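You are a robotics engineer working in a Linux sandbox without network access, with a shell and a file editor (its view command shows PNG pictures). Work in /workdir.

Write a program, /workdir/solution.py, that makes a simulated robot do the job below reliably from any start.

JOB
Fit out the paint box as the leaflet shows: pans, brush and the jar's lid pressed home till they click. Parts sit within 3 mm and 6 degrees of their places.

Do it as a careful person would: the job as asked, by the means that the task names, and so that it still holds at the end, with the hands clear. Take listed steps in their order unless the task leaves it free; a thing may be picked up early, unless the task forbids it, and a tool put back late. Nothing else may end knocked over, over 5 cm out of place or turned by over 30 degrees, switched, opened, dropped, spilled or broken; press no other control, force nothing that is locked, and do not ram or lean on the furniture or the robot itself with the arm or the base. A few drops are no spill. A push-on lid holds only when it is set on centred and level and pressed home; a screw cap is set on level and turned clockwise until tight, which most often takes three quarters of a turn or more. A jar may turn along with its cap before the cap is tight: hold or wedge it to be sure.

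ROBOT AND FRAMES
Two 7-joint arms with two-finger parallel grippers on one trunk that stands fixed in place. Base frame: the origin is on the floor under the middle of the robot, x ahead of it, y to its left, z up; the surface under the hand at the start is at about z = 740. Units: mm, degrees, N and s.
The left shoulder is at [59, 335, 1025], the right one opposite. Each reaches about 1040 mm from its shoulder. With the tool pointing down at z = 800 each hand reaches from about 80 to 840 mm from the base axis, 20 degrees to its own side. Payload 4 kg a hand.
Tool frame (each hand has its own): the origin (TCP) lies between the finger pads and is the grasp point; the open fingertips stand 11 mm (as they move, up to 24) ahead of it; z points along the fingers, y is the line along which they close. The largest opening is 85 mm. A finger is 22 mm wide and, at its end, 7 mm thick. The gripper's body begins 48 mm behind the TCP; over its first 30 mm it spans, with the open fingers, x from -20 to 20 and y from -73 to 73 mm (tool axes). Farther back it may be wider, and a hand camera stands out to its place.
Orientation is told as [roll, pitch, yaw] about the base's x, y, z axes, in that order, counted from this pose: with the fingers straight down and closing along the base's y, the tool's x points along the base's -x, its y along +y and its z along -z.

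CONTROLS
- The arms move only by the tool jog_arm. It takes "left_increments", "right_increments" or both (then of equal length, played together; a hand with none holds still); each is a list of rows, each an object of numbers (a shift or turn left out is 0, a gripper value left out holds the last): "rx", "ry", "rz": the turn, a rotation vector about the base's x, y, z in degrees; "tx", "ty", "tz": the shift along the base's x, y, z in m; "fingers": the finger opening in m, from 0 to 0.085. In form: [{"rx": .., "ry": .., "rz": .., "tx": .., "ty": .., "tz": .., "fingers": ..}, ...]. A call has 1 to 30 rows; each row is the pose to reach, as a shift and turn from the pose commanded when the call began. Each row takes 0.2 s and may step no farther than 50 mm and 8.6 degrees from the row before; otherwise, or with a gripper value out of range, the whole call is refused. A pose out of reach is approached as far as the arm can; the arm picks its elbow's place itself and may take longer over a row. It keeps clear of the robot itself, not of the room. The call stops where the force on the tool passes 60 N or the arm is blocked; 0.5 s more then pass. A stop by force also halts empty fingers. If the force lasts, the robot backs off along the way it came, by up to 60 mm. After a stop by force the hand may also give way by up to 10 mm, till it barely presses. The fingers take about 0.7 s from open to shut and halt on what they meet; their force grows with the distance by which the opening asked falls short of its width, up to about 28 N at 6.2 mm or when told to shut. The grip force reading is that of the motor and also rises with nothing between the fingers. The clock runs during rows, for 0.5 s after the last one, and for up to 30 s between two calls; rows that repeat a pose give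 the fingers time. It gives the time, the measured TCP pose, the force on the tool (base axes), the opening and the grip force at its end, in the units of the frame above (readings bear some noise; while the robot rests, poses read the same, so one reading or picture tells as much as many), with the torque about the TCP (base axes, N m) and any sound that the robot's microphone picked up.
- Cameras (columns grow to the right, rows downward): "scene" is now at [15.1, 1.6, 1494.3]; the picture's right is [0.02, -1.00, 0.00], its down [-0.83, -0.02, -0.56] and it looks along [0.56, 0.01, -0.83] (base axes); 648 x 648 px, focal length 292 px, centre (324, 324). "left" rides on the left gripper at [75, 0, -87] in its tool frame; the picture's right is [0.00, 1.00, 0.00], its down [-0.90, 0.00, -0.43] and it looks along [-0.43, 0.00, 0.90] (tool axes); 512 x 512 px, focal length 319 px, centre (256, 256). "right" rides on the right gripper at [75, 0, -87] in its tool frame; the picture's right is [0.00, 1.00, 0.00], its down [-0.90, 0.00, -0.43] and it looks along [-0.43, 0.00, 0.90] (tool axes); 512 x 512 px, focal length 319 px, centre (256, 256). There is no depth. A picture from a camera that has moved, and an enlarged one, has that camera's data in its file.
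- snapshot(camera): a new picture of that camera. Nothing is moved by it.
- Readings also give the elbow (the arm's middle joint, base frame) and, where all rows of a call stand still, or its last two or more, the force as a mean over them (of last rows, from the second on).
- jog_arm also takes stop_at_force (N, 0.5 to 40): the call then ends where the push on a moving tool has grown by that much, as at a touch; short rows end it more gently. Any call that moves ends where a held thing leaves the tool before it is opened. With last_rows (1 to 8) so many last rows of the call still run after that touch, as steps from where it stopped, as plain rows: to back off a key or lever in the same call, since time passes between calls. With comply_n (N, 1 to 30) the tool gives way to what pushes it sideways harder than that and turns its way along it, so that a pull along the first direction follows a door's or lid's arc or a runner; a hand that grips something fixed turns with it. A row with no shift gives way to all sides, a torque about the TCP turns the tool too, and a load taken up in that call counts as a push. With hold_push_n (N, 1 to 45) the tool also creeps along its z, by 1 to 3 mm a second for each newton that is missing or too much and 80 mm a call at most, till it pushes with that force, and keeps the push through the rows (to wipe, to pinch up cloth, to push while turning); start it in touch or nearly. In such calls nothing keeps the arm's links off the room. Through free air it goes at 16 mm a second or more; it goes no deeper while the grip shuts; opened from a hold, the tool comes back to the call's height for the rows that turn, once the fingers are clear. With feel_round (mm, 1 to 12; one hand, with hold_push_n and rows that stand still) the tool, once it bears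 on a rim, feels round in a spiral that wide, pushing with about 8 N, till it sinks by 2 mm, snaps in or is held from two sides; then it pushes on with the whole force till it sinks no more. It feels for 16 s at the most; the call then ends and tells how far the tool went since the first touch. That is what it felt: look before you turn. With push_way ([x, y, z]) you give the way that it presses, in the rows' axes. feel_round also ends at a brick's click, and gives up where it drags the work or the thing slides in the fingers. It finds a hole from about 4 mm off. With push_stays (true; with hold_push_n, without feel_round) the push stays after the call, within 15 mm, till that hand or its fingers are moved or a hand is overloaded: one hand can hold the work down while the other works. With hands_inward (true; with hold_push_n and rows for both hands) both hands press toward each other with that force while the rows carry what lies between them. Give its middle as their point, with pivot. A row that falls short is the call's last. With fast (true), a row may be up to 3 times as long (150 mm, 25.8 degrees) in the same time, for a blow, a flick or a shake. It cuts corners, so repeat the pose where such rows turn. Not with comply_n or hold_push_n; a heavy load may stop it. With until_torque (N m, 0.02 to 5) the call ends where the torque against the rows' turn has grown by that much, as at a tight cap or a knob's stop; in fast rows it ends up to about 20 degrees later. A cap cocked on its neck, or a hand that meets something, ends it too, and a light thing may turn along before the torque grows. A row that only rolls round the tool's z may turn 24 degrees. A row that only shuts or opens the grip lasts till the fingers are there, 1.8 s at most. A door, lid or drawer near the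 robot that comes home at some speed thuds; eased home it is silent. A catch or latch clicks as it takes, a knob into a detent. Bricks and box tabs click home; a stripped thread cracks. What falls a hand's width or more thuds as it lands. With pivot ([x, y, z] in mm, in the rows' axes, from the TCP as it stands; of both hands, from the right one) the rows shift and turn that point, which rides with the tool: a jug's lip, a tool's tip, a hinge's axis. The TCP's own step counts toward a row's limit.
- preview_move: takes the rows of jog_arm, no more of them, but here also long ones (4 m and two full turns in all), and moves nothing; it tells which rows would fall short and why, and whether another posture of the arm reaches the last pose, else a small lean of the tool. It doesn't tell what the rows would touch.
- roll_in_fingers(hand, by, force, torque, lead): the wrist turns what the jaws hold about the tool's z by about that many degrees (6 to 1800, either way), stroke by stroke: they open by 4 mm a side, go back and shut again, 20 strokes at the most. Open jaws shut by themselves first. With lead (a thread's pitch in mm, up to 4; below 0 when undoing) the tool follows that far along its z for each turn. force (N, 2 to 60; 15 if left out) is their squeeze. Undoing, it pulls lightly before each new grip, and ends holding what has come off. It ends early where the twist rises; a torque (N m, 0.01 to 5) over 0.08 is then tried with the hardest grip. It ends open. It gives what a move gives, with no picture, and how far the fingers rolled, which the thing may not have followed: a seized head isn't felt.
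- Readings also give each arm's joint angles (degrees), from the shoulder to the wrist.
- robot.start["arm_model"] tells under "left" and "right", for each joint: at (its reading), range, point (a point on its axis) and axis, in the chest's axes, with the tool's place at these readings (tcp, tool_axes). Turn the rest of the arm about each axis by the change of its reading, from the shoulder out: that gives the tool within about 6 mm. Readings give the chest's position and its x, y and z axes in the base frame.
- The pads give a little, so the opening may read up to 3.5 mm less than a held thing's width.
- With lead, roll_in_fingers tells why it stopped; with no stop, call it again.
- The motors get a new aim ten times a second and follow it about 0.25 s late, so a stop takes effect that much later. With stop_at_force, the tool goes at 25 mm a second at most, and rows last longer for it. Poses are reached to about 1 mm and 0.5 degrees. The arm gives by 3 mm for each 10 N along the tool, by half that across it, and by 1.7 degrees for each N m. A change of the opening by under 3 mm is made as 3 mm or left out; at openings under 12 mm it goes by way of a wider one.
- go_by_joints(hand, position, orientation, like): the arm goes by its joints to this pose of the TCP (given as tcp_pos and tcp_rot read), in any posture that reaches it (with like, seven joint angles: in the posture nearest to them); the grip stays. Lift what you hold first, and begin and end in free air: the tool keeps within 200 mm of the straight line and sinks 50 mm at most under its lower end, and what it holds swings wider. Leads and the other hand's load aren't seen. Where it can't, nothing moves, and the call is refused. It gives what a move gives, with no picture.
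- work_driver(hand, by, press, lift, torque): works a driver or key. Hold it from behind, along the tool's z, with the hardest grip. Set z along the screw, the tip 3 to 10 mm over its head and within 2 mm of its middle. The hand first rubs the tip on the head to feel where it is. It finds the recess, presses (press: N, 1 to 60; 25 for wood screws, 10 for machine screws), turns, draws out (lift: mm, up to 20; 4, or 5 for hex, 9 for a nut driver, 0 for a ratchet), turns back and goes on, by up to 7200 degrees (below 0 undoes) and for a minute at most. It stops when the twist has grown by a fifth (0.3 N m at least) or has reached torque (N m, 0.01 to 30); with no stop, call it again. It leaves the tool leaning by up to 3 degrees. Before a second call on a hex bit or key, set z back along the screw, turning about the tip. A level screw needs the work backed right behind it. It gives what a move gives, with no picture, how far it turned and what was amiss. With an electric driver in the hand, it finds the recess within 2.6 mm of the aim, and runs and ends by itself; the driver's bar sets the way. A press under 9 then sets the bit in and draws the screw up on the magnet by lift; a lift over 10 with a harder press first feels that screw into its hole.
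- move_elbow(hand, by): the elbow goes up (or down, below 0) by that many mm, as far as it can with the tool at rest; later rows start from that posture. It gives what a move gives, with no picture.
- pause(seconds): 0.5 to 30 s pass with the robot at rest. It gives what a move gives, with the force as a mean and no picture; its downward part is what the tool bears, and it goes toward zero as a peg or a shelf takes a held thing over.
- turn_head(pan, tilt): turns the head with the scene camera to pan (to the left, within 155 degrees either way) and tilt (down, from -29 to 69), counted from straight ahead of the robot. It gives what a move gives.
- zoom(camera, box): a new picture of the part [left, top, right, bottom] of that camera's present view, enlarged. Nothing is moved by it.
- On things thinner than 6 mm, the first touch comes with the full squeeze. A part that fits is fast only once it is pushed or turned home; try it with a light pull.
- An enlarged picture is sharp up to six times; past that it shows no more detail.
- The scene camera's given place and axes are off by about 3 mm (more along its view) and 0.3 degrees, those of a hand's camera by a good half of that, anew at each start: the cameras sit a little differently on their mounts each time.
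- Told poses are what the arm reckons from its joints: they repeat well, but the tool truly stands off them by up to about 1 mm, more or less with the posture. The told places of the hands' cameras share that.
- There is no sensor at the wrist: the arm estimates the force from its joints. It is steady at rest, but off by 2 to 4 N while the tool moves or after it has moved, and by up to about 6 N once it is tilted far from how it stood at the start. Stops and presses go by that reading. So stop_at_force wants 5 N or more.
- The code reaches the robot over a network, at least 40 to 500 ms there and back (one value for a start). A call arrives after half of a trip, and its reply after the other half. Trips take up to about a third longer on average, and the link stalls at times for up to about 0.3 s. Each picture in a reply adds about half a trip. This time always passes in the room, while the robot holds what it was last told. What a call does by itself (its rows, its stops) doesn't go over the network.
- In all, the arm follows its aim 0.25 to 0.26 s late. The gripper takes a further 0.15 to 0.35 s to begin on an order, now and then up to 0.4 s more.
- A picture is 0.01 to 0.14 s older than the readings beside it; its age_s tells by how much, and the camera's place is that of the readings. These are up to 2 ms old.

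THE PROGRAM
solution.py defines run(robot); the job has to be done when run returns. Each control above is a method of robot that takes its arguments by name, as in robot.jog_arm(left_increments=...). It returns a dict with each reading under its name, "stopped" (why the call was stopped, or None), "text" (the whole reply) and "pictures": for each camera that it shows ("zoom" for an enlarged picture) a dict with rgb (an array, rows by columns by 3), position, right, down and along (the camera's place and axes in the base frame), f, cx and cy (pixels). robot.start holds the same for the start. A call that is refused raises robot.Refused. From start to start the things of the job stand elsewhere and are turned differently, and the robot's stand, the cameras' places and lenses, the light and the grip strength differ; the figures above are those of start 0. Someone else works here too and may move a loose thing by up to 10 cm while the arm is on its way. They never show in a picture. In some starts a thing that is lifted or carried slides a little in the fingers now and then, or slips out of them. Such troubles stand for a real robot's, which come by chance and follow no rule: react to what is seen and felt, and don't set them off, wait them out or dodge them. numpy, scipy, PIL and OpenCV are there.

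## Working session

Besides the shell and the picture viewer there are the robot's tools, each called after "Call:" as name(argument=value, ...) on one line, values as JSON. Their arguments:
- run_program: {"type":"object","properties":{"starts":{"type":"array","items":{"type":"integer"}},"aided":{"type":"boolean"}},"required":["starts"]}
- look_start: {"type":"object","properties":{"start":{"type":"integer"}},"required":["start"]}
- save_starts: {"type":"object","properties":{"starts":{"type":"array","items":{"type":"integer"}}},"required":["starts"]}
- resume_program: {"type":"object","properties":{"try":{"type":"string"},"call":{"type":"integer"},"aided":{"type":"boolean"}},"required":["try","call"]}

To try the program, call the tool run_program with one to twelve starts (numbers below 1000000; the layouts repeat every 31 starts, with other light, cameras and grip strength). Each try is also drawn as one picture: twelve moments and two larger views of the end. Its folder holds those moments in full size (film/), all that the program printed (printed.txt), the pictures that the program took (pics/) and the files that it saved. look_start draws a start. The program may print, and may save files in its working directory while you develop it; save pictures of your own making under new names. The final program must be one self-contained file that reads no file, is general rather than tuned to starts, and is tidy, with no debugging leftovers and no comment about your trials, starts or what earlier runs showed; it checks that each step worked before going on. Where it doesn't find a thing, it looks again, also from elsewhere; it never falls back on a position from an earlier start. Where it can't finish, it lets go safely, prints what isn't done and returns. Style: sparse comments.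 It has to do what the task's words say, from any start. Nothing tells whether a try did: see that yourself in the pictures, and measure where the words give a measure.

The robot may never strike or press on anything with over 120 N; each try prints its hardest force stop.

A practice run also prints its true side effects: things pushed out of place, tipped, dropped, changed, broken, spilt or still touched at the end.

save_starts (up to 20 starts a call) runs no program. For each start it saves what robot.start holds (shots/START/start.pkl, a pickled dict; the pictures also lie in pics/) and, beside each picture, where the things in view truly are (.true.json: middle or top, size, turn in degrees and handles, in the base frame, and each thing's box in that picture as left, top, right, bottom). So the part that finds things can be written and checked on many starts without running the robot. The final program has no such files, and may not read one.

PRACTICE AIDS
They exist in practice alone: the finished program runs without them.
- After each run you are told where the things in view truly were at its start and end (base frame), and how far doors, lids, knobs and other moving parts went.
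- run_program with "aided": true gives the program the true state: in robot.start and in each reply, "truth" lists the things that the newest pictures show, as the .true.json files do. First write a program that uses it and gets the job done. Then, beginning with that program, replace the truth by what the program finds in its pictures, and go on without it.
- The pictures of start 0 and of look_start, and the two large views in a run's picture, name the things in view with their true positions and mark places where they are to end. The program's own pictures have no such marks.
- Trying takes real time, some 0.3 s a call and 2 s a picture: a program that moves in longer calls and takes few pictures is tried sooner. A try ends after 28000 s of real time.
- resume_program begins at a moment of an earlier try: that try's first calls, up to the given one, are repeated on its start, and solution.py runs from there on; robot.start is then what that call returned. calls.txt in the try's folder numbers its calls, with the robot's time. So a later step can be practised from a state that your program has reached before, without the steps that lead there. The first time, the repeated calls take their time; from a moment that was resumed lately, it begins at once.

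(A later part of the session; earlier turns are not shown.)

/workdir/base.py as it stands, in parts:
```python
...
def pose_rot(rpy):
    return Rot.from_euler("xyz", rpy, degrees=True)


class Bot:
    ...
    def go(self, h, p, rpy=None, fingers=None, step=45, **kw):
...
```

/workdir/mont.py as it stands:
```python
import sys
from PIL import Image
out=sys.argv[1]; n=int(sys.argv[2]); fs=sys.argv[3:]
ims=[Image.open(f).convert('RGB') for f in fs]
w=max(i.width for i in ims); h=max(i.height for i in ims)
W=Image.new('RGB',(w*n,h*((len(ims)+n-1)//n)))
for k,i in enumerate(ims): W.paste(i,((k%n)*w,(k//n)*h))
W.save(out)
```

View /workdir/v/a.png

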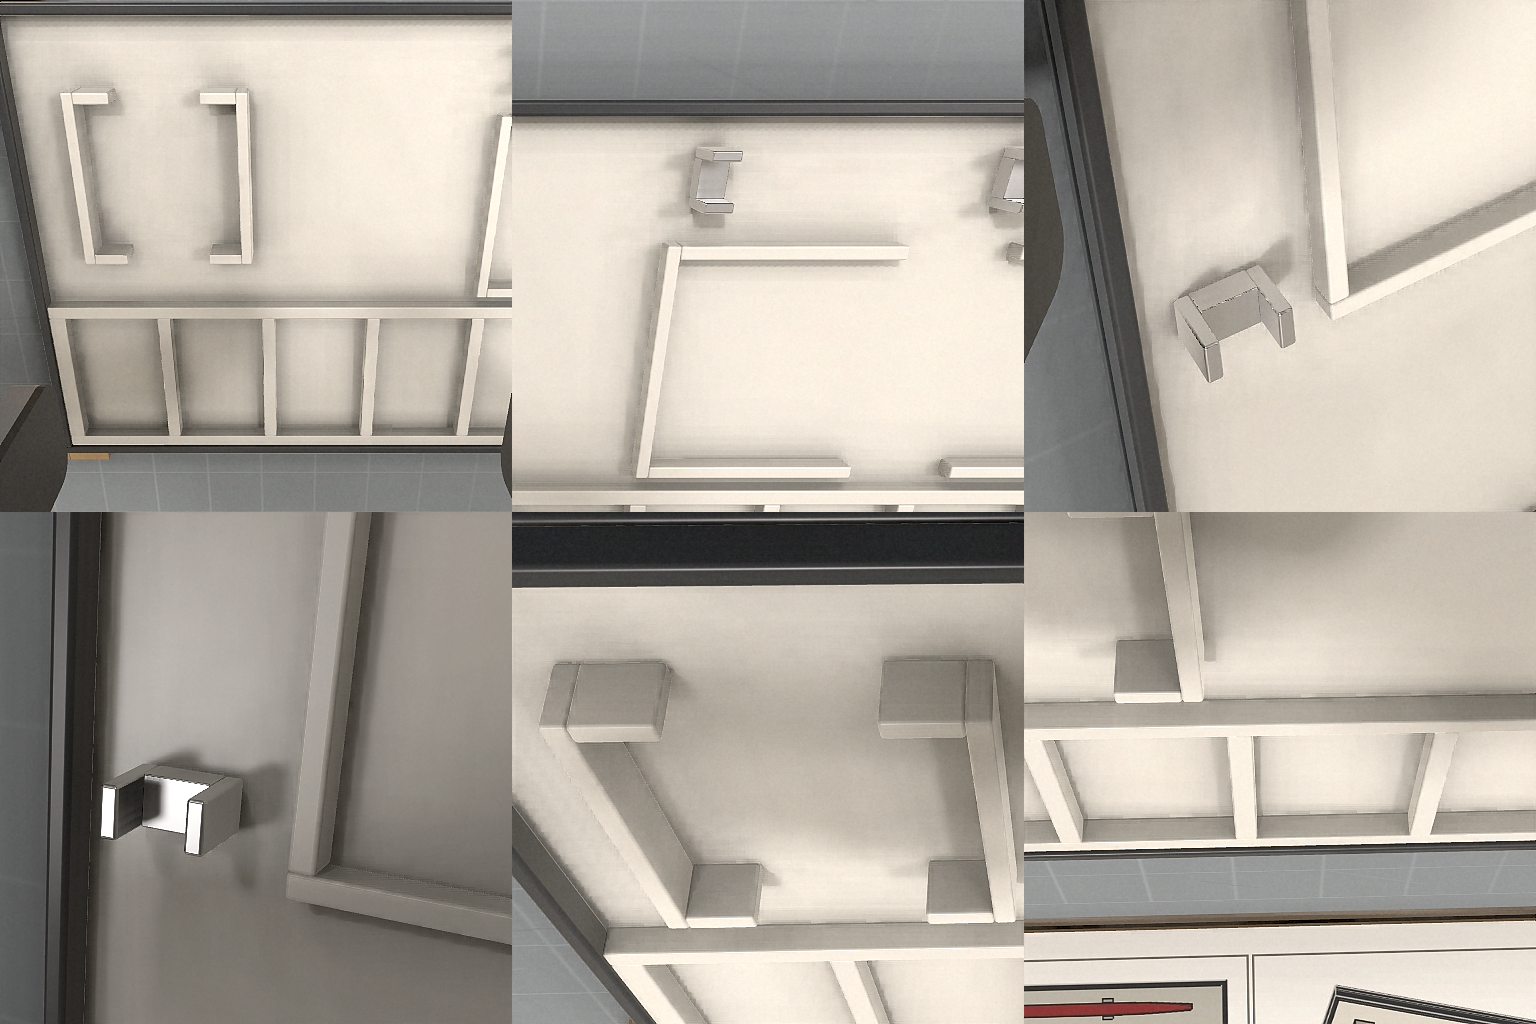

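View /workdir/v/b.png

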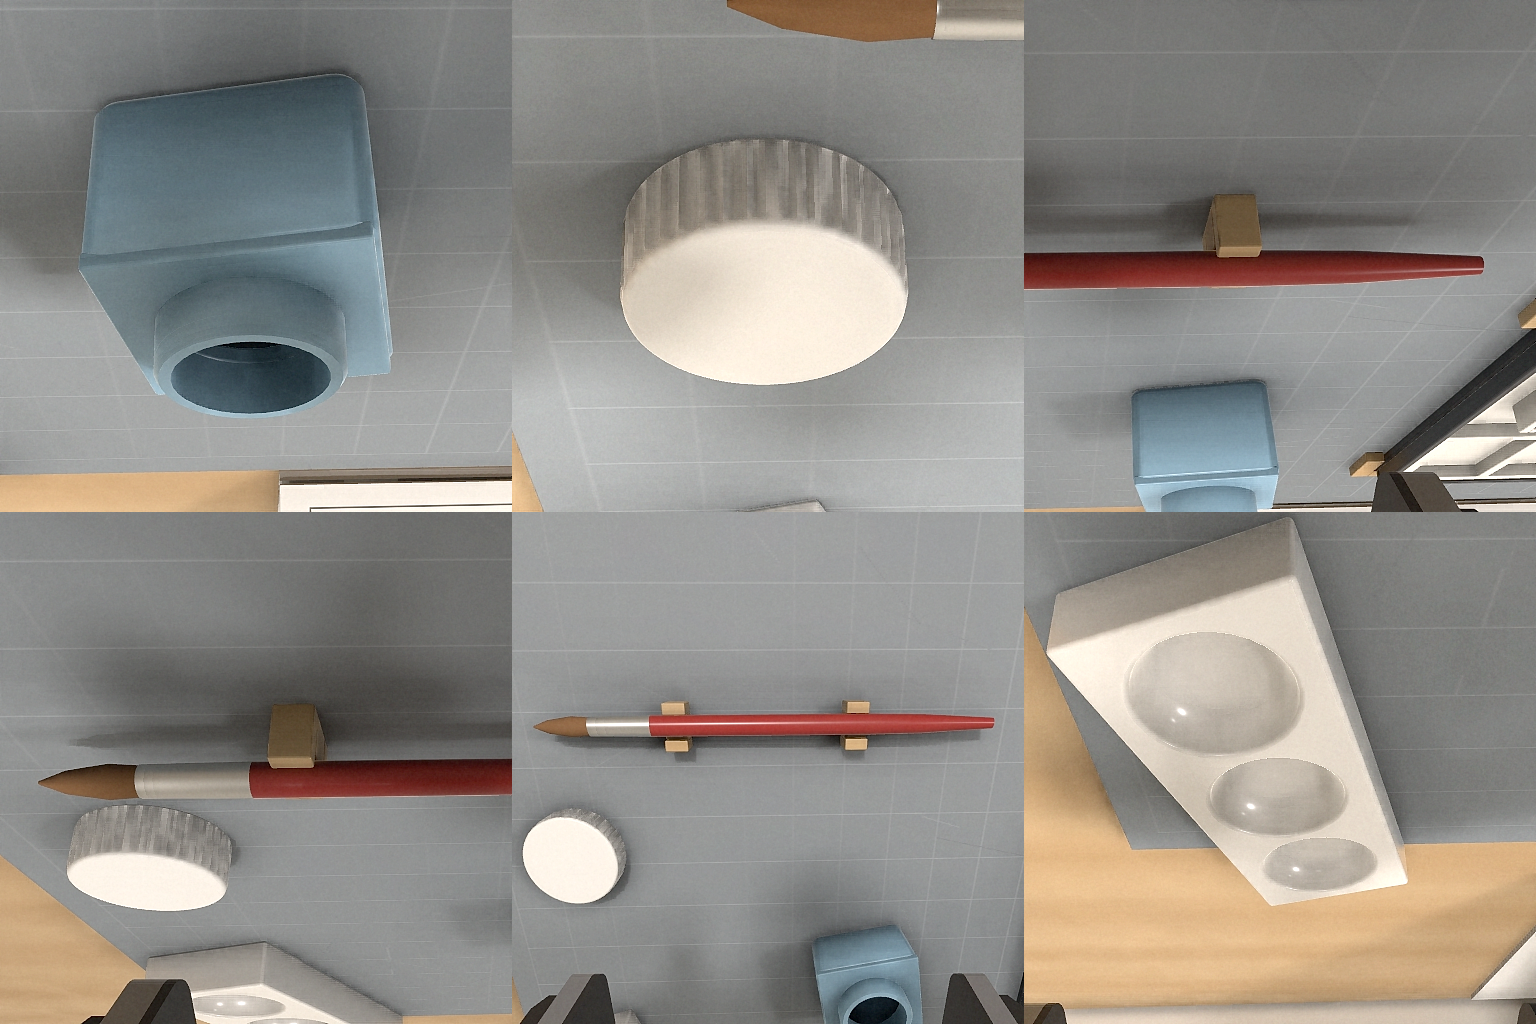

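```bash
cd /workdir; cat > tri.py <<'E'
import pickle,numpy as np
np.set_printoptions(precision=1,suppress=True)
V=pickle.load(open('runs/005_start0/views.pkl','rb'))
B=np.array([643,-90,746.])
def ray(k,u,v):
    p=V[k]; d=p['along']+p['right']*(u-p['cx'])/p['f']+p['down']*(v-p['cy'])/p['f']; return p['position'],d/np.linalg.norm(d)
def tri(*obs):
    A=np.zeros((3,3));b=np.zeros(3);R=[ray(*o) for o in obs]
    for o,d in R: M=np.eye(3)-np.outer(d,d);A+=M;b+=M@o
    X=np.linalg.solve(A,b); return X-B,[round(float(np.linalg.norm(np.cross(X-o,d))),1) for o,d in R]
def onz(k,u,v,z):
    o,d=ray(k,u,v); return o+d*(z+746-o[2])/d[2]-B
if __name__=='__main__':
    print('jar fence NL top',tri(('a0',61,93),('e0',28,215)))
    print('jar fence NR top',tri(('a0',249,93),('e0',485,210)))
    print('jar fence FL top',tri(('a0',83,263),('e0',160,415)))
    print('jar fence FR top',tri(('a0',251,263),('e0',502,410),('e1',179,189)))
    print('cell frame NL',tri(('a0',48,308),('e0',94,441)))
    print('dish fence corner top',tri(('a1',155,247),('c0',309,319),('d0',287,362)))
    print('clip near prong',tri(('a1',202,152),('c0',185,382),('d0',103,274)))
    print('clip far prong',tri(('a1',194,212),('c0',271,343),('d0',202,289)))
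    for z in (2,3,4): print(z,onz('e0',42,152,z),onz('e0',481,148,z))
E
python3 tri.py
```

```text
jar fence NL top (array([ -49.3, -119.7,   13.9]), [0.2, 0.2])
jar fence NR top (array([-49.3, -70.8,  13.9]), [0.1, 0.1])
jar fence FL top (array([  -1.2, -120. ,   14.1]), [0.5, 0.5])
jar fence FR top (array([ -1.3, -71.5,  14.1]), [0.1, 0.1, 0.1])
cell frame NL (array([  15.9, -135. ,    9.8]), [0.0, 0.0])
dish fence corner top (array([-43.9,  -1.7,   8.8]), [1.9, 0.7, 1.9])
clip near prong (array([-63.4,   4.3,  13.8]), [2.7, 1.7, 3.2])
clip far prong (array([-52. ,   4.5,  14.1]), [2.6, 1.7, 3.4])
2 [ -45.  -122.3    2. ] [-45.  -71.9   2. ]
3 [ -46.2 -121.6    3. ] [-46.3 -71.8   3. ]
4 [ -47.5 -121.     4. ] [-47.6 -71.7   4. ]
```

```bash
cd /workdir; cat > fitbox.py <<'E'
import pickle,numpy as np,cv2
from scipy.optimize import least_squares
from scipy.spatial.transform import Rotation as Rot
from scipy.ndimage import map_coordinates,gaussian_filter
np.set_printoptions(precision=2,suppress=True)
V=pickle.load(open('runs/005_start0/views.pkl','rb'))
B=np.array([643,-90,746.])
P=dict(floor=4,rim=10,ox=72,oy=138,rw=3,cx0=16,cx1=69,cwx=3.5,cz=10,pitch=33,cw=29.2,jx=-25,jy=-95.5,ji=21.5,jw=3,jz=14,jg=12,dx=-17,dy=62,dix=24.5,diy=60.5,dw=3,dz=9,dg=12,kx=-57,ky1=8,ky2=72,ki=4.3,kw=1.5,kl=3,kz=14,kb=7,
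 e0=0,e1=0,e2=0,e3=0,e4=0,e5=0,bx=0,by=0,byaw=0,bz=0)
def boxes(q):
    L=[];f=q['floor']
    for s in(-1,1):
        L+= [(sorted([s*q['ox'],s*(q['ox']-q['rw'])]),(-q['oy'],q['oy']),(0,q['rim']),'x'),((-q['ox'],q['ox']),sorted([s*q['oy'],s*(q['oy']-q['rw'])]),(0,q['rim']),'y')]
    L+=[((q['cx0'],q['cx0']+q['cwx']),(-135,135),(f,q['cz']),'x'),((q['cx1']-q['cwx'],q['cx1']),(-135,135),(f,q['cz']),'x')]
    for i in range(9):
        y=(i-4)*q['pitch'];h=(q['pitch']-q['cw'])/2
        L+=[((q['cx0']+q['cwx'],q['cx1']-q['cwx']),(y-h,y+h),(f,q['cz']),'y')]
    for x,y,ix,iy,w,z,g in((q['jx'],q['jy'],q['ji'],q['ji'],q['jw'],q['jz'],q['jg']),(q['dx'],q['dy'],q['dix'],q['diy'],q['dw'],q['dz'],q['dg'])):
        for s in(-1,1):
            L+=[((x-ix-w,x+ix+w),sorted([y+s*iy,y+s*(iy+w)]),(f,z),'xy')]
            for t in(-1,1): L+=[(sorted([x+t*ix,x+t*(ix+w)]),sorted([y+s*g,y+s*iy]),(f,z),'xy')]
    for y in(q['ky1'],q['ky2']):
        for s in(-1,1): L+=[(sorted([q['kx']+s*q['ki'],q['kx']+s*(q['ki']+q['kw'])]),(y-q['kl'],y+q['kl']),(f,q['kz']),'xy')]
        L+=[((q['kx']-q['ki'],q['kx']+q['ki']),(y-q['kl'],y+q['kl']),(f,q['kb']),'y')]
    return L
def edges(q):
    E=[]
    for X,Y,Z,k in boxes(q):
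        for z in Z:
            if 'x' in k:
                for x in X: E.append([(x,Y[0],z),(x,Y[1],z)])
            if 'y' in k:
                for y in Y: E.append([(X[0],y,z),(X[1],y,z)])
    return np.array(E,float)
def cam(p,q):
    R=np.array([p['right'],p['down'],p['along']]).T
    o=p['position']+R@[q['e0'],q['e1'],q['e2']]; R=R@Rot.from_rotvec([q['e3'],q['e4'],q['e5']],degrees=True).as_matrix()
    Y=Rot.from_euler('z',q['byaw'],degrees=True).as_matrix()
    return Y.T@(o-B-[q['bx'],q['by'],q['bz']]),Y.T@R
def pr(p,q,X):
    o,R=cam(p,q);v=(X-o)@R
    return v[...,:2]/v[...,2:]*p['f']+[p['cx'],p['cy']]
def visible(o,X,q):
    ok=np.ones(len(X),bool);d=o-X
    for b in boxes(q):
        lo=np.array([a[0] for a in b[:3]])+.15;hi=np.array([a[1] for a in b[:3]])-.15
        t0=(lo-X)/d;t1=(hi-X)/d
        ok&=~(np.minimum(t0,t1).max(1).clip(0)<np.maximum(t0,t1).min(1))
    return ok
keys=['a0','a1','b0','c0','d0','e0','e1']
def samples(q):
    E=edges(q);I=[];T=[]
    for i,e in enumerate(E):
        n=max(2,int(np.linalg.norm(e[1]-e[0])/2));I+=[i]*n;T+=list((np.arange(n)+1)/(n+1))
    return np.array(I),np.array(T)[:,None]
def draw(q):
    for k in keys:
        p=V[k];im=cv2.imread(f'v/g_{k}.png');I,T=samples(q);E=edges(q);X=E[I,0]*(1-T)+E[I,1]*T
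        X=X[visible(cam(p,q)[0],X,q)]
        for u in pr(p,q,X):
            if abs(u).max()<2000: cv2.circle(im,tuple(((u-.5)*16).astype(int)),16,(0,0,255),-1,cv2.LINE_AA,4)
        cv2.imwrite(f'v/o_{k}.png',im)
if __name__=='__main__':
    import tri
    q=dict(P)
    man=[('a0',61,93,lambda q:(q['jx']-q['ji']-q['jw'],q['jy']-q['ji']-q['jw'],q['jz'])),('e0',28,215,lambda q:(q['jx']-q['ji']-q['jw'],q['jy']-q['ji']-q['jw'],q['jz'])),
     ('a0',251,263,lambda q:(q['jx']+q['ji']+q['jw'],q['jy']+q['ji']+q['jw'],q['jz'])),('e0',502,410,lambda q:(q['jx']+q['ji']+q['jw'],q['jy']+q['ji']+q['jw'],q['jz'])),
     ('a0',48,308,lambda q:(q['cx0'],-135,q['cz'])),('e0',94,441,lambda q:(q['cx0'],-135,q['cz']))]
    man+=[(k,u,v,lambda q:(q['dx']-q['dix']-q['dw'],q['dy']-q['diy']-q['dw'],q['dz'])) for k,u,v in(('a1',155,247),('c0',309,319),('d0',287,362))]
    man+=[(k,u,v,lambda q:(q['kx']-q['ki']-q['kw'],q['ky1']-q['kl'],q['kz'])) for k,u,v in(('a1',202,151),('c0',185,382),('d0',103,274))]
    man+=[(k,u,v,lambda q:(q['kx']+q['ki']+q['kw'],q['ky1']-q['kl'],q['kz'])) for k,u,v in(('a1',194,212),('c0',271,343),('d0',202,289))]
    N=['e0','e1','e2','e3','e4','e5','bx','by','jx','jy','dx','dy','kx','ky1','ki','dz','kz']
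    def f(x):
        r=dict(q,**dict(zip(N,x)))
        return np.r_[np.concatenate([pr(V[k],r,np.array(g(r),float))-[u,v] for k,u,v,g in man]),x[:3]/1.5,x[3:6]/.2,x[6:8]]
    s=least_squares(f,[q[n] for n in N]);q.update(zip(N,s.x));print({n:round(q[n],2) for n in N},s.fun)
    G={k:gaussian_filter(np.log(V[k]['rgb'].mean(2)+10),1.0) for k in keys}
    N=[n for n in P if n not in('oy','ox','bz')]
    for rng in(8,6,4,3,3,2.5):
        I,T=samples(q);E=edges(q);X=E[I,0]*(1-T)+E[I,1]*T;obs=[]
        for k in keys:
            p=V[k];u=pr(p,q,X);t=pr(p,q,E[I,0]*(1-T-.01)+E[I,1]*(T+.01))-u;t/=np.linalg.norm(t,axis=1)[:,None];n=t[:,::-1]*[1,-1]
            ok=visible(cam(p,q)[0],X,q)&(u>10).all(1)&(u<502).all(1)
            s=np.arange(-rng-.5,rng+.6,.25);S=u[:,None]+n[:,None]*s[:,None]-.5
            g=np.abs(np.gradient(map_coordinates(G[k],[S[...,1],S[...,0]],order=3,mode='nearest'),axis=1))*4
            j=g.argmax(1);ok&=(j>0)&(j<len(s)-1)&(g.max(1)>.012)
            obs.append((k,ok,(u+n*s[j][:,None])[ok],n[ok]))
        x0=np.array([q[n] for n in N]);xp=np.array([P[n] for n in N])
        def f(x):
            r=dict(q,**dict(zip(N,x)));E=edges(r);X=E[I,0]*(1-T)+E[I,1]*T
            return np.r_[np.concatenate([((pr(V[k],r,X[ok])-m)*n).sum(1) for k,ok,m,n in obs]),(x-x0)*.3]
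        s=least_squares(f,x0,loss='cauchy',f_scale=.7,max_nfev=15);q.update(zip(N,s.x));print(rng,np.median(abs(s.fun)))
    print({n:round(float(q[n]),2) for n in N});draw(q);pickle.dump(q,open('q.pkl','wb'))
E
python3 fitbox.py; python3 mont.py v/a.png 3 v/o_{a0,b0,c0,d0,e0,e1}.png
```

```text
{'e0': np.float64(-1.06), 'e1': np.float64(4.44), 'e2': np.float64(4.63), 'e3': np.float64(1.16), 'e4': np.float64(1.74), 'e5': np.float64(0.55), 'bx': np.float64(-1.0), 'by': np.float64(7.54), 'jx': np.float64(-21.62), 'jy': np.float64(-98.21), 'dx': np.float64(-12.72), 'dy': np.float64(55.48), 'kx': np.float64(-53.49), 'ky1': np.float64(1.21), 'ki': np.float64(3.93), 'dz': np.float64(12.48), 'kz': np.float64(17.27)} [-6.   0.  -2.8 -4.9  1.8  7.1  6.4  5.2  0.  -1.2 -1.   2.2 -2.9 -1.6
  0.9  5.4  2.6 -4.5  4.1 -0.7  1.8 -6.5 -4.4  5.8  2.9 -2.9 -0.7 -7.8
 -1.5  6.7 -0.7  3.   3.1  5.8  8.7  2.7 -1.   7.5]
8 1.0503103185660358
6 0.4132368105687849
4 0.341059571361068
3 0.28847746271344726
3 0.26900606835808094
2.5 0.28250512517623866
{'floor': 4.48, 'rim': 9.36, 'rw': 3.19, 'cx0': 16.24, 'cx1': 69.39, 'cwx': 0.0, 'cz': 9.01, 'pitch': 32.72, 'cw': 32.73, 'jx': -23.88, 'jy': -95.95, 'ji': 21.04, 'jw': 2.92, 'jz': 12.93, 'jg': 11.76, 'dx': -13.09, 'dy': 57.4, 'dix': 25.43, 'diy': 59.39, 'dw': 2.7, 'dz': 9.84, 'dg': 51.16, 'kx': -53.51, 'ky1': 3.47, 'ky2': 74.9, 'ki': 3.8, 'kw': 1.96, 'kl': 3.54, 'kz': 15.11, 'kb': 32.06, 'e0': 3.06, 'e1': -1.32, 'e2': 3.36, 'e3': -0.15, 'e4': -0.05, 'e5': 0.16, 'bx': -1.21, 'by': 3.8, 'byaw': -0.05}
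```

View /workdir/v/a.png

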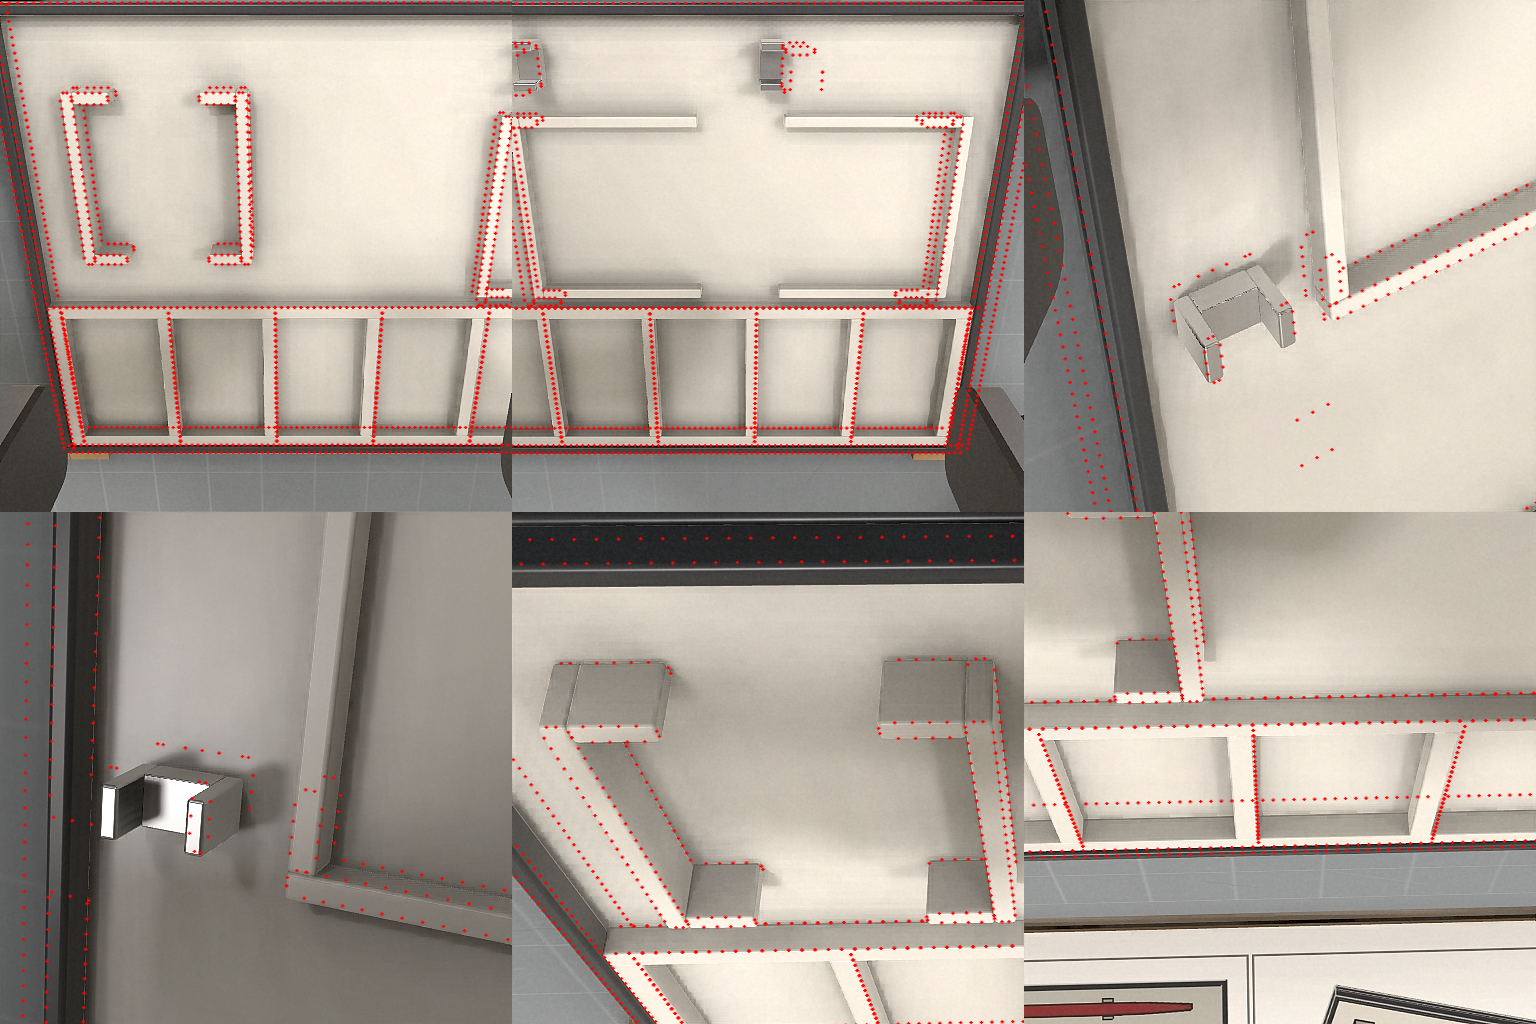

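```bash
cd /workdir; python3 -c "
from tri import *
print('cells a0',[onz('a0',u,v,10)[:2] for u,v in ((48,308),(73,444),(66,319),(159,319),(171,319),(263,319),(275,319),(368,319),(87,435),(170,435))])
print('cells b0',[onz('b0',u,v,10)[:2] for u,v in ((459,308),(434,444),(442,319),(349,319),(337,319),(244,319))])
print('dish b0',[onz('b0',u,v,10)[:2] for u,v in ((185,117),(185,127),(274,117),(461,117),(448,127),(189,297),(189,289),(268,297),(434,297),(424,289))], onz('a1',155,247,10),onz('a1',168,260,10),onz('a1',126,478,10))
print('clip b0',[onz('b0',u,v,14)[:2] for u,v in ((249,42),(272,42),(249,47),(249,84),(249,91),(270,91))])
print('clip a1',[onz('a1',u,v,14)[:2] for u,v in ((202,151),(231,151),(202,161),(194,204),(194,212),(221,212))])
print('rim', [onz('a0',u,v,10)[:2] for u,v in ((250,5),(250,14),(8,15),(2,15),(250,445),(250,451))],onz('b0',503,15,10))
print('jar', [onz('a0',u,v,14)[:2] for u,v in ((61,93),(108,93),(200,93),(249,93),(75,104),(237,104),(95,254),(241,254),(251,263))])
"
```

```text
cells a0 [array([  15.8, -134.9]), array([  68.7, -134.8]), array([  19.7, -129.9]), array([  19.6, -100.9]), array([ 19.6, -97.1]), array([ 19.5, -68.5]), array([ 19.5, -64.7]), array([ 19.5, -35.7]), array([  64.8, -129.5]), array([  64.8, -101.1])]
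cells b0 [array([ 15.5, 132.7]), array([ 68.3, 132.6]), array([ 19.3, 128. ]), array([19.4, 99. ]), array([19.4, 95.3]), array([19.4, 66.3])]
dish b0 [array([-42.5,  49.4]), array([-39.8,  49.3]), array([-42.5,  73.4]), array([-42.6, 123.9]), array([-39.9, 120.8]), array([11.8, 49.3]), array([ 9.1, 49.4]), array([11.7, 73.5]), array([ 11.7, 124.4]), array([  9., 121.])] [-42.5  -3.1  10. ] [-39.8   0.   10. ] [12.  -2.3 10. ]
clip b0 [array([-61.8,  66.2]), array([-61.8,  71.9]), array([-60.6,  66.2]), array([-51.7,  66.4]), array([-49.9,  66.4]), array([-49.9,  71.8])]
clip a1 [array([-61.8,   2.1]), array([-61.8,   7.8]), array([-60. ,   2.4]), array([-51.8,   2.2]), array([-50.3,   2.4]), array([-50.3,   7.9])]
rim [array([-70.1, -70.2]), array([-68.1, -70.2]), array([ -67.8, -131.4]), array([ -67.8, -132.9]), array([ 69. , -73.8]), array([ 71.6, -73.9])] [-68.  130.4  10. ]
jar [array([ -49.3, -119.5]), array([ -49.3, -107.3]), array([-49.3, -83.5]), array([-49.3, -70.7]), array([ -46.5, -116.3]), array([-46.6, -74. ]), array([  -4. , -116.6]), array([ -4.1, -74.3]), array([ -1.2, -71.4])]
```

```bash
cd /workdir; python3 - <<'E'
s=open('fitbox.py').read()
s=s[:s.index("if __name__")]
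s=s.replace("def cam(p,q):\n","def cam(p,q):\n    k=p['k']\n").replace("o=p['position']+R@","o=p['position']+[q[k+'x'],q[k+'y'],q[k+'z']]+R@").replace("[q['e3'],q['e4'],q['e5']]","[q['e3']+q[k+'a'],q['e4']+q[k+'b'],q['e5']+q[k+'c']]")
s+='''
P.update(floor=3,rim=8,cx0=16.3,cx1=69,cwx=3.6,pitch=32.5,cw=28.8,jx=-25,jy=-94,ji=21.4,dx=-15,dy=61.7,dix=24.4,diy=60.4,dz=10,kx=-55.5,ky1=6,ky2=70,ki=4.2,kw=1.6,kb=5,bx=-.4,by=-1.1)
W={n:.5 for n in P}
for k in keys:
    V[k]['k']=k+'_'
    for a in 'xyzabc': P[k+'_'+a]=0;W[k+'_'+a]=3 if a in 'xyz' else 20
for n in('e3','e4','e5'):W[n]=6
if __name__=='__main__':
    q=dict(P)
    man=[(k,u,v,lambda q:(q['dx']-q['dix']-q['dw'],q['dy']-q['diy']-q['dw'],q['dz'])) for k,u,v in(('c0',309,319),('d0',287,362))]
    man+=[(k,u,v,lambda q:(q['dx']-q['dix'],q['dy']-q['diy'],q['dz'])) for k,u,v in(('c0',324,291),('d0',318,365))][:1]
    man+=[(k,u,v,lambda q:(q['kx']-q['ki']-q['kw'],q['ky1']-q['kl'],q['kz'])) for k,u,v in(('c0',185,382),('d0',100,327))]
    man+=[(k,u,v,lambda q:(q['kx']+q['ki']+q['kw'],q['ky1']-q['kl'],q['kz'])) for k,u,v in(('c0',271,343),('d0',199,343))]
    N=[k+'_'+a for k in('c0','d0') for a in 'xyz']
    def f(x):
        r=dict(q,**dict(zip(N,x)))
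        return np.r_[np.concatenate([pr(V[k],r,np.array(g(r),float))-[u,v] for k,u,v,g in man if (k,u)!=('d0',287)]),pr(V['d0'],r,np.array(man[1][3](r)))-[287,387],x*.3]
    s=least_squares(f,[q[n] for n in N]);q.update(zip(N,s.x));print(s.x,s.fun)
    G={k:gaussian_filter(np.log(V[k]['rgb'].mean(2)+10),1.0) for k in keys}
    N=[n for n in P if n not in('oy','ox','bz')]
    for rng in(4,4,3,3,2.5):
        I,T=samples(q);E=edges(q);X=E[I,0]*(1-T)+E[I,1]*T;obs=[]
        for k in keys:
            p=V[k];u=pr(p,q,X);t=pr(p,q,E[I,0]*(1-T-.01)+E[I,1]*(T+.01))-u;t/=np.linalg.norm(t,axis=1)[:,None];n=t[:,::-1]*[1,-1]
            ok=visible(cam(p,q)[0],X,q)&(u>10).all(1)&(u<502).all(1)
            s=np.arange(-rng-.5,rng+.6,.25);S=u[:,None]+n[:,None]*s[:,None]-.5
            g=np.abs(np.gradient(map_coordinates(G[k],[S[...,1],S[...,0]],order=3,mode='nearest'),axis=1))*4
            j=g.argmax(1);ok&=(j>0)&(j<len(s)-1)&(g.max(1)>.012)
            obs.append((k,ok,(u+n*s[j][:,None])[ok],n[ok]))
        x0=np.array([q[n] for n in N]);xp=np.array([P[n] for n in N]);w=np.array([W[n] for n in N])
        def f(x):
            r=dict(q,**dict(zip(N,x)));E=edges(r);X=E[I,0]*(1-T)+E[I,1]*T
            e=np.concatenate([((pr(V[k],r,X[ok])-m)*n).sum(1) for k,ok,m,n in obs])
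            return np.r_[e/(1+(e/.8)**2)**.35,(x-xp)*w]
        s=least_squares(f,x0,max_nfev=12);q.update(zip(N,s.x));print(rng,np.median(abs(s.fun)))
    print({n:round(float(q[n]),2) for n in N});draw(q);pickle.dump(q,open('q.pkl','wb'))
'''
open('fitbox.py','w').write(s)
E
python3 fitbox.py; python3 mont.py v/a.png 3 v/o_{a0,b0,c0,d0,e0,e1}.png
```

```text
[ 2.8  -2.51 -1.33  0.38 -1.77 -4.4 ] [-0.27  3.82  3.51  5.23 -1.87 -3.34 -0.41 -3.55 -1.11 -5.09  4.01  0.59
 -3.63  2.84  0.84 -0.75 -0.4   0.11 -0.53 -1.32]
4 0.2894501668205647
4 0.2797370866647969
3 0.2744192253474902
3 0.2743603014839546
2.5 0.2647336246932688
{'floor': 3.26, 'rim': 6.46, 'rw': 2.22, 'cx0': 16.06, 'cx1': 69.65, 'cwx': 3.93, 'cz': 9.22, 'pitch': 32.72, 'cw': 28.97, 'jx': -24.47, 'jy': -94.24, 'ji': 21.37, 'jw': 2.88, 'jz': 12.98, 'jg': 12.02, 'dx': -14.53, 'dy': 61.51, 'dix': 24.53, 'diy': 60.17, 'dw': 2.78, 'dz': 8.85, 'dg': 12.07, 'kx': -55.23, 'ky1': 6.13, 'ky2': 69.54, 'ki': 4.04, 'kw': 1.82, 'kl': 2.85, 'kz': 13.68, 'kb': 4.02, 'e0': 1.08, 'e1': -1.85, 'e2': 0.18, 'e3': -0.18, 'e4': -0.01, 'e5': 0.12, 'bx': -1.74, 'by': -0.17, 'byaw': -0.01, 'a0_x': -0.1, 'a0_y': -0.12, 'a0_z': -0.28, 'a0_a': -0.02, 'a0_b': 0.04, 'a0_c': 0.0, 'a1_x': 0.1, 'a1_y': 0.1, 'a1_z': -0.63, 'a1_a': -0.0, 'a1_b': 0.01, 'a1_c': 0.0, 'b0_x': -0.04, 'b0_y': -0.83, 'b0_z': -0.5, 'b0_a': -0.03, 'b0_b': -0.05, 'b0_c': -0.01, 'c0_x': -0.56, 'c0_y': 0.61, 'c0_z': 0.88, 'c0_a': 0.01, 'c0_b': 0.0, 'c0_c': -0.02, 'd0_x': 0.42, 'd0_y': -0.32, 'd0_z': 0.11, 'd0_a': -0.02, 'd0_b': 0.01, 'd0_c': 0.01, 'e0_x': -0.18, 'e0_y': 0.23, 'e0_z': 0.2, 'e0_a': 0.02, 'e0_b': 0.01, 'e0_c': -0.0, 'e1_x': 0.38, 'e1_y': 0.3, 'e1_z': -0.01, 'e1_a': 0.02, 'e1_b': -0.03, 'e1_c': 0.03}
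```

View /workdir/v/a.png

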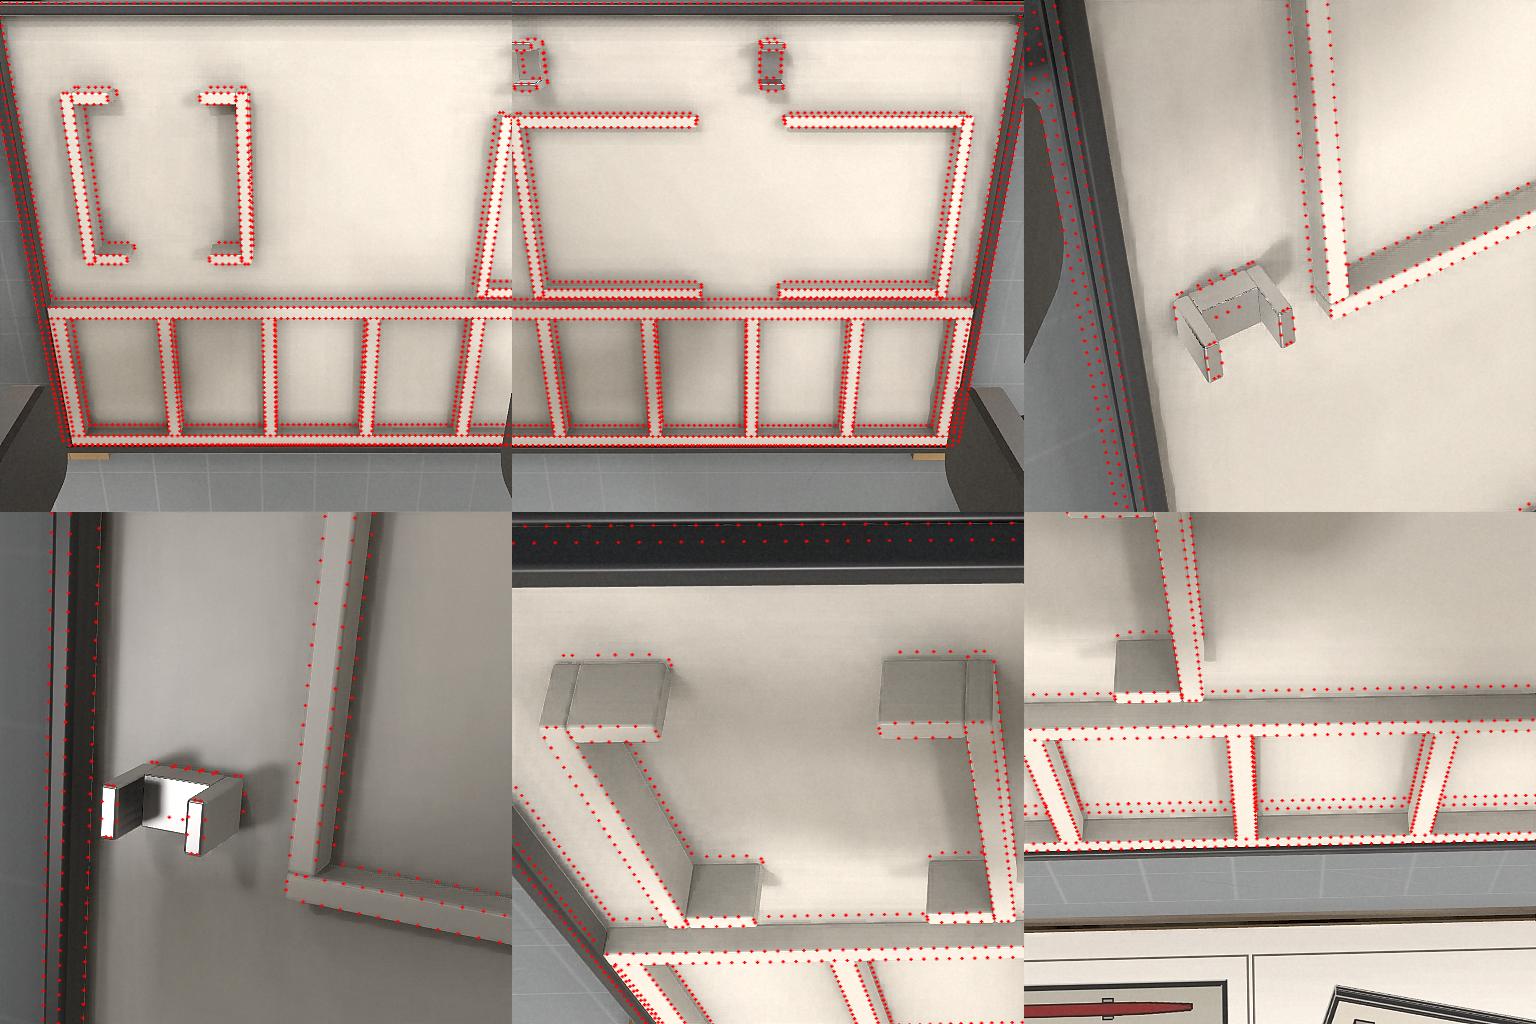

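```bash
cd /workdir; cat >> base.py <<'E'


import pickle
np.set_printoptions(precision=2, suppress=True)
OUT = {}

def proj(p, X):
    v = np.array(X, float) - p["position"]
    return p["cx"] + p["f"] * v @ p["right"] / (v @ p["along"]), p["cy"] + p["f"] * v @ p["down"] / (v @ p["along"])

def tip(w):
    return 11 + 57.15 * (math.sqrt(1 - (w / 114.3 - 0.0932) ** 2) - 0.7598)

def shot(b, h, name, box=None):
    r = b.robot.snapshot(camera=h) if box is None else b.robot.zoom(camera=h, box=box)
    p = r["pictures"][h if box is None else "zoom"]
    OUT[name] = dict(p, tcp=b.last[h + "_tcp_pos"], rot=b.last[h + "_tcp_rot"], opening=b.last[h + "_opening"], truth=r.get("truth"))
    pickle.dump(OUT, open("views.pkl", "wb"))

def say(b, h, tag):
    r = b.last
    extra = [l for l in r["text"].split("\n") if not l.startswith(("left_", "right_", "chest", "head", "t:", h + " joints"))]
    print(tag, "t", r["t"], r[h + "_tcp_pos"], r[h + "_tcp_rot"], "err", np.array(r[h + "_tcp_pos"]) - b.cmd[h][0], "F", r[h + "_force"], "op", r[h + "_opening"], r[h + "_grasp_force"], r["stopped"], extra)

def grip(b, h, w):
    b.last = b.robot.jog_arm(**{h + "_increments": [dict(fingers=w / 1000)]})
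E
cat base.py > solution.py; cat >> solution.py <<'E'

def run(robot):
    b = Bot(robot); h = "left"
    B = np.array([643, -90, 746.])
    b.go(h, [520, 100, 800], [0, 0, 90]); say(b, h, "over board")
    for w in (85, 55, 45, 28, 0):
        grip(b, h, w)
        b.go(h, [520, 100, 746 + tip(w) + 5]); say(b, h, f"w{w}")
        b.go(h, [520, 100, 746 + tip(w) - 6], step=1, stop_at_force=6); say(b, h, f"touch {746 + tip(w):.1f}")
        b.go(h, [520, 100, 800])
    P = np.array([626, 125, 760.])
    b.go(h, P + [0, 0, 60], [0, 0, 93], fingers=60); say(b, h, "pre")
    shot(b, h, "pre"); shot(b, h, "prez", [192, 170, 320, 298])
    b.go(h, P + [0, 0, tip(45) - 6]); say(b, h, "down")
    shot(b, h, "downz", [176, 234, 336, 394])
    grip(b, h, 0); say(b, h, "grip")
    shot(b, h, "gripz", [176, 234, 336, 394])
    b.go(h, P + [0, 0, 50]); say(b, h, "lift")
    shot(b, h, "liftz", [176, 234, 336, 394])
    C = B + [42.1, 114.8, 18]
    zc = tip(45) - 6
    b.go(h, C + [0, 0, 30 + zc], [0, 0, 90]); say(b, h, "over")
    b.go(h, C + [0, 0, 10 + zc]); say(b, h, "hover")
    shot(b, h, "hover"); shot(b, h, "hoverz", [128, 138, 384, 394])
    for d in ([.3, 0, 0], [.6, 0, 0], [.6, .3, 0], [0, 0, 0], [0, 0, 0]):
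        b.go(h, C + d + [0, 0, 10 + zc]); say(b, h, f"small {d}")
    b.go(h, C + [0, 0, -4 + zc], step=1, stop_at_force=6); say(b, h, f"in {C[2] + zc:.1f}")
    shot(b, h, "inz", [128, 138, 384, 394])
    b.last = robot.jog_arm(left_increments=[{}] * 5, hold_push_n=20, feel_round=3); say(b, h, "feel")
    print(b.last.keys())
    shot(b, h, "feelz", [128, 138, 384, 394])
    grip(b, h, 55); say(b, h, "open")
    b.cmd[h] = (np.array(b.last[h + "_tcp_pos"], float), pose_rot(b.last[h + "_tcp_rot"]))
    b.go(h, C + [0, 0, 40], [0, 0, 90]); say(b, h, "up")
    shot(b, h, "upz", [128, 138, 384, 394])
    grip(b, h, 10)
    b.go(h, C + [0, 0, tip(10) - 10], step=1.5, stop_at_force=30); say(b, h, f"press {C[2] + tip(10):.1f}")
    b.go(h, C + [0, 0, 70], [0, 0, 90], fingers=60); say(b, h, "up")
    shot(b, h, "end")
E
```

```text
(no output)
```

Call:
run_program(starts=[0], aided=true)

```text
start 0: the program ran to its end; ended at 92 s after 50 calls; force stops 0; side effects: none; picture: runs/006_start0/film.png
truly, at the start (base frame, mm): mixing dish middle [732.0, -421.0, 754.0], turned 19.0 degrees; water jar middle [647.0, -308.0, 765.0], turned -80.0 degrees; paint pan middle [626.0, 125.0, 753.0], turned -87.0 degrees; paint pan middle [756.0, 78.0, 753.0], turned 64.0 degrees; paint pan middle [583.0, 338.0, 747.0], turned 168.0 degrees; paint pan middle [744.0, 299.0, 751.0], turned -164.0 degrees; paint pan middle [595.0, 241.0, 753.0], turned 149.0 degrees; paint pan middle [514.0, -48.0, 753.0], turned -75.0 degrees; paint pan middle [744.0, 172.0, 753.0], turned -12.0 degrees; paint pan middle [473.0, 222.0, 753.0], turned -16.0 degrees; jar lid middle [587.0, -427.0, 752.0], turned 31.0 degrees; travel brush middle [537.0, -350.0, 758.0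], turned -90.0 degrees; paint parts board middle [623.0, -90.0, 749.0], turned -90.0 degrees; paint box middle [643.0, -90.0, 753.0], turned -90.0 degrees; teal stitched napkin middle [586.0, 502.0, 741.0], its own corners [[718.0, 381.0, 741.0], [709.0, 625.0, 742.0], [462.0, 618.0, 741.0], [471.0, 374.0, 743.0]], 100% lying open
truly, at the end (base frame, mm): mixing dish middle [732.0, -421.0, 754.0], turned 19.0 degrees; water jar middle [647.0, -308.0, 765.0], turned -80.0 degrees; paint pan middle [679.0, 133.0, 753.0], turned -88.0 degrees; paint pan middle [756.0, 78.0, 753.0], turned 64.0 degrees; paint pan middle [583.0, 338.0, 747.0], turned 168.0 degrees; paint pan middle [744.0, 299.0, 751.0], turned -164.0 degrees; paint pan middle [595.0, 241.0, 753.0], turned 149.0 degrees; paint pan middle [514.0, -48.0, 753.0], turned -75.0 degrees; paint pan middle [744.0, 172.0, 753.0], turned -12.0 degrees; paint pan middle [473.0, 222.0, 753.0], turned -16.0 degrees; jar lid middle [587.0, -427.0, 752.0], turned 31.0 degrees; travel brush middle [537.0, -350.0, 758.0], turned -90.0 degrees; paint box middle [642.0, -89.0, 753.0], turned -90.0 degrees; paint parts board middle [623.0, -90.0, 749.0], turned -90.0 degrees; paint box leaflet middle [893.0, -90.0, 873.0], turned -90.0 degrees
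 -0.7, -0.5] op 60.5 0.1 None []
down t 40.9 [626.2, 123.8, 778.5] [-0.4, 0.0, 93.0] err [ 0.2  -1.2   2.41] F [-0.6, -0.4, 4.3] op 60.8 1.5 None []
grip t 43.3 [625.7, 124.9, 775.9] [0.1, 0.1, 92.9] err [-0.3  -0.1  -0.19] F [0.6, 0.0, -0.3] op 0.0 21.5 None []
lift t 45.1 [625.6, 125.0, 809.7] [0.0, 0.2, 92.9] err [-0.4  0.  -0.3] F [1.0, -0.3, -0.6] op 0.0 20.8 None []
over t 47.5 [684.8, 24.5, 810.1] [0.0, -0.2, 90.1] err [-0.3  -0.3   0.01] F [-1.1, 0.3, -0.7] op 0.0 21.0 None []
hover t 48.6 [685.3, 24.0, 790.6] [-0.2, -0.2, 90.1] err [ 0.2  -0.8   0.51] F [0.1, 1.3, -1.1] op 0.0 21.9 None []
small [0.3, 0, 0] t 51.1 [684.9, 23.8, 789.8] [-0.1, -0.2, 90.1] err [-0.5  -1.   -0.29] F [0.2, 0.5, -0.9] op 0.0 21.9 None []
small [0.6, 0, 0] t 52.3 [684.9, 23.8, 789.8] [-0.1, -0.1, 90.1] err [-0.8  -1.   -0.29] F [0.1, 0.6, -0.9] op 0.0 21.7 None []
small [0.6, 0.3, 0] t 53.4 [684.9, 24.9, 789.9] [-0.1, -0.1, 90.1] err [-0.8  -0.2  -0.19] F [-0.1, 0.4, -0.9] op 0.0 21.2 None []
small [0, 0, 0] t 54.5 [684.8, 24.9, 790.0] [-0.1, -0.1, 90.1] err [-0.3   0.1  -0.09] F [0.0, 0.6, -0.9] op 0.0 21.5 None []
small [0, 0, 0] t 55.7 [685.0, 23.9, 790.0] [-0.1, -0.2, 90.1] err [-0.1  -0.9  -0.09] F [0.0, 0.1, -0.9] op 0.0 21.4 None []
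in 780.1 t 59.4 [684.5, 24.3, 775.9] [-0.1, -0.2, 90.1] err [-0.6  -0.5  -0.19] F [1.1, -0.6, 0.0] op 0.0 21.1 None []
feel t 77.9 [683.2, 23.4, 773.9] [-0.8, 0.1, 90.1] err [-1.9  -1.4  -2.19] F [3.8, 0.2, 7.6] op 0.0 21.2 None ['the left tool went since the first touch: [-1.7, -0.7, 0.0]']
dict_keys(['stopped', 'text', 't', 'left_tcp_pos', 'left_tcp_rot', 'left_force', 'left_mean force', 'left_moment', 'left_opening', 'left_grasp_force', 'left_joint angles', 'left_elbow', 'right_tcp_pos', 'right_tcp_rot', 'right_force', 'right_mean force', 'right_moment', 'right_opening', 'right_grasp_force', 'right_joint angles', 'right_elbow', "left joints allow a turn about the tool's z of", 'the left tool went since the first touch', 'chest position', 'chest axes', 'head pan, tilt', 'truth', 'pictures'])
open t 81.4 [683.9, 23.1, 774.1] [-1.0, 0.0, 90.1] err [-1.2  -1.7  -1.99] F [0.0, 0.3, -0.2] op 61.7 0.1 None []
up t 82.5 [679.9, 25.8, 795.0] [0.9, 0.0, 90.1] err [-5.2  1.  -9. ] F [1.1, 0.0, -1.5] op 55.2 0.1 None []
press 788.7 t 89.5 [681.3, 25.8, 774.6] [0.7, 0.0, 90.1] err [-3.8   1.   -4.13] F [-1.0, -0.5, 4.2] op 9.6 0.0 None []
up t 91.3 [680.3, 26.1, 824.9] [1.2, 0.1, 90.1] err [-4.8  1.3 -9.1] F [0.6, 0.3, -1.1] op 60.5 0.1 None []
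```

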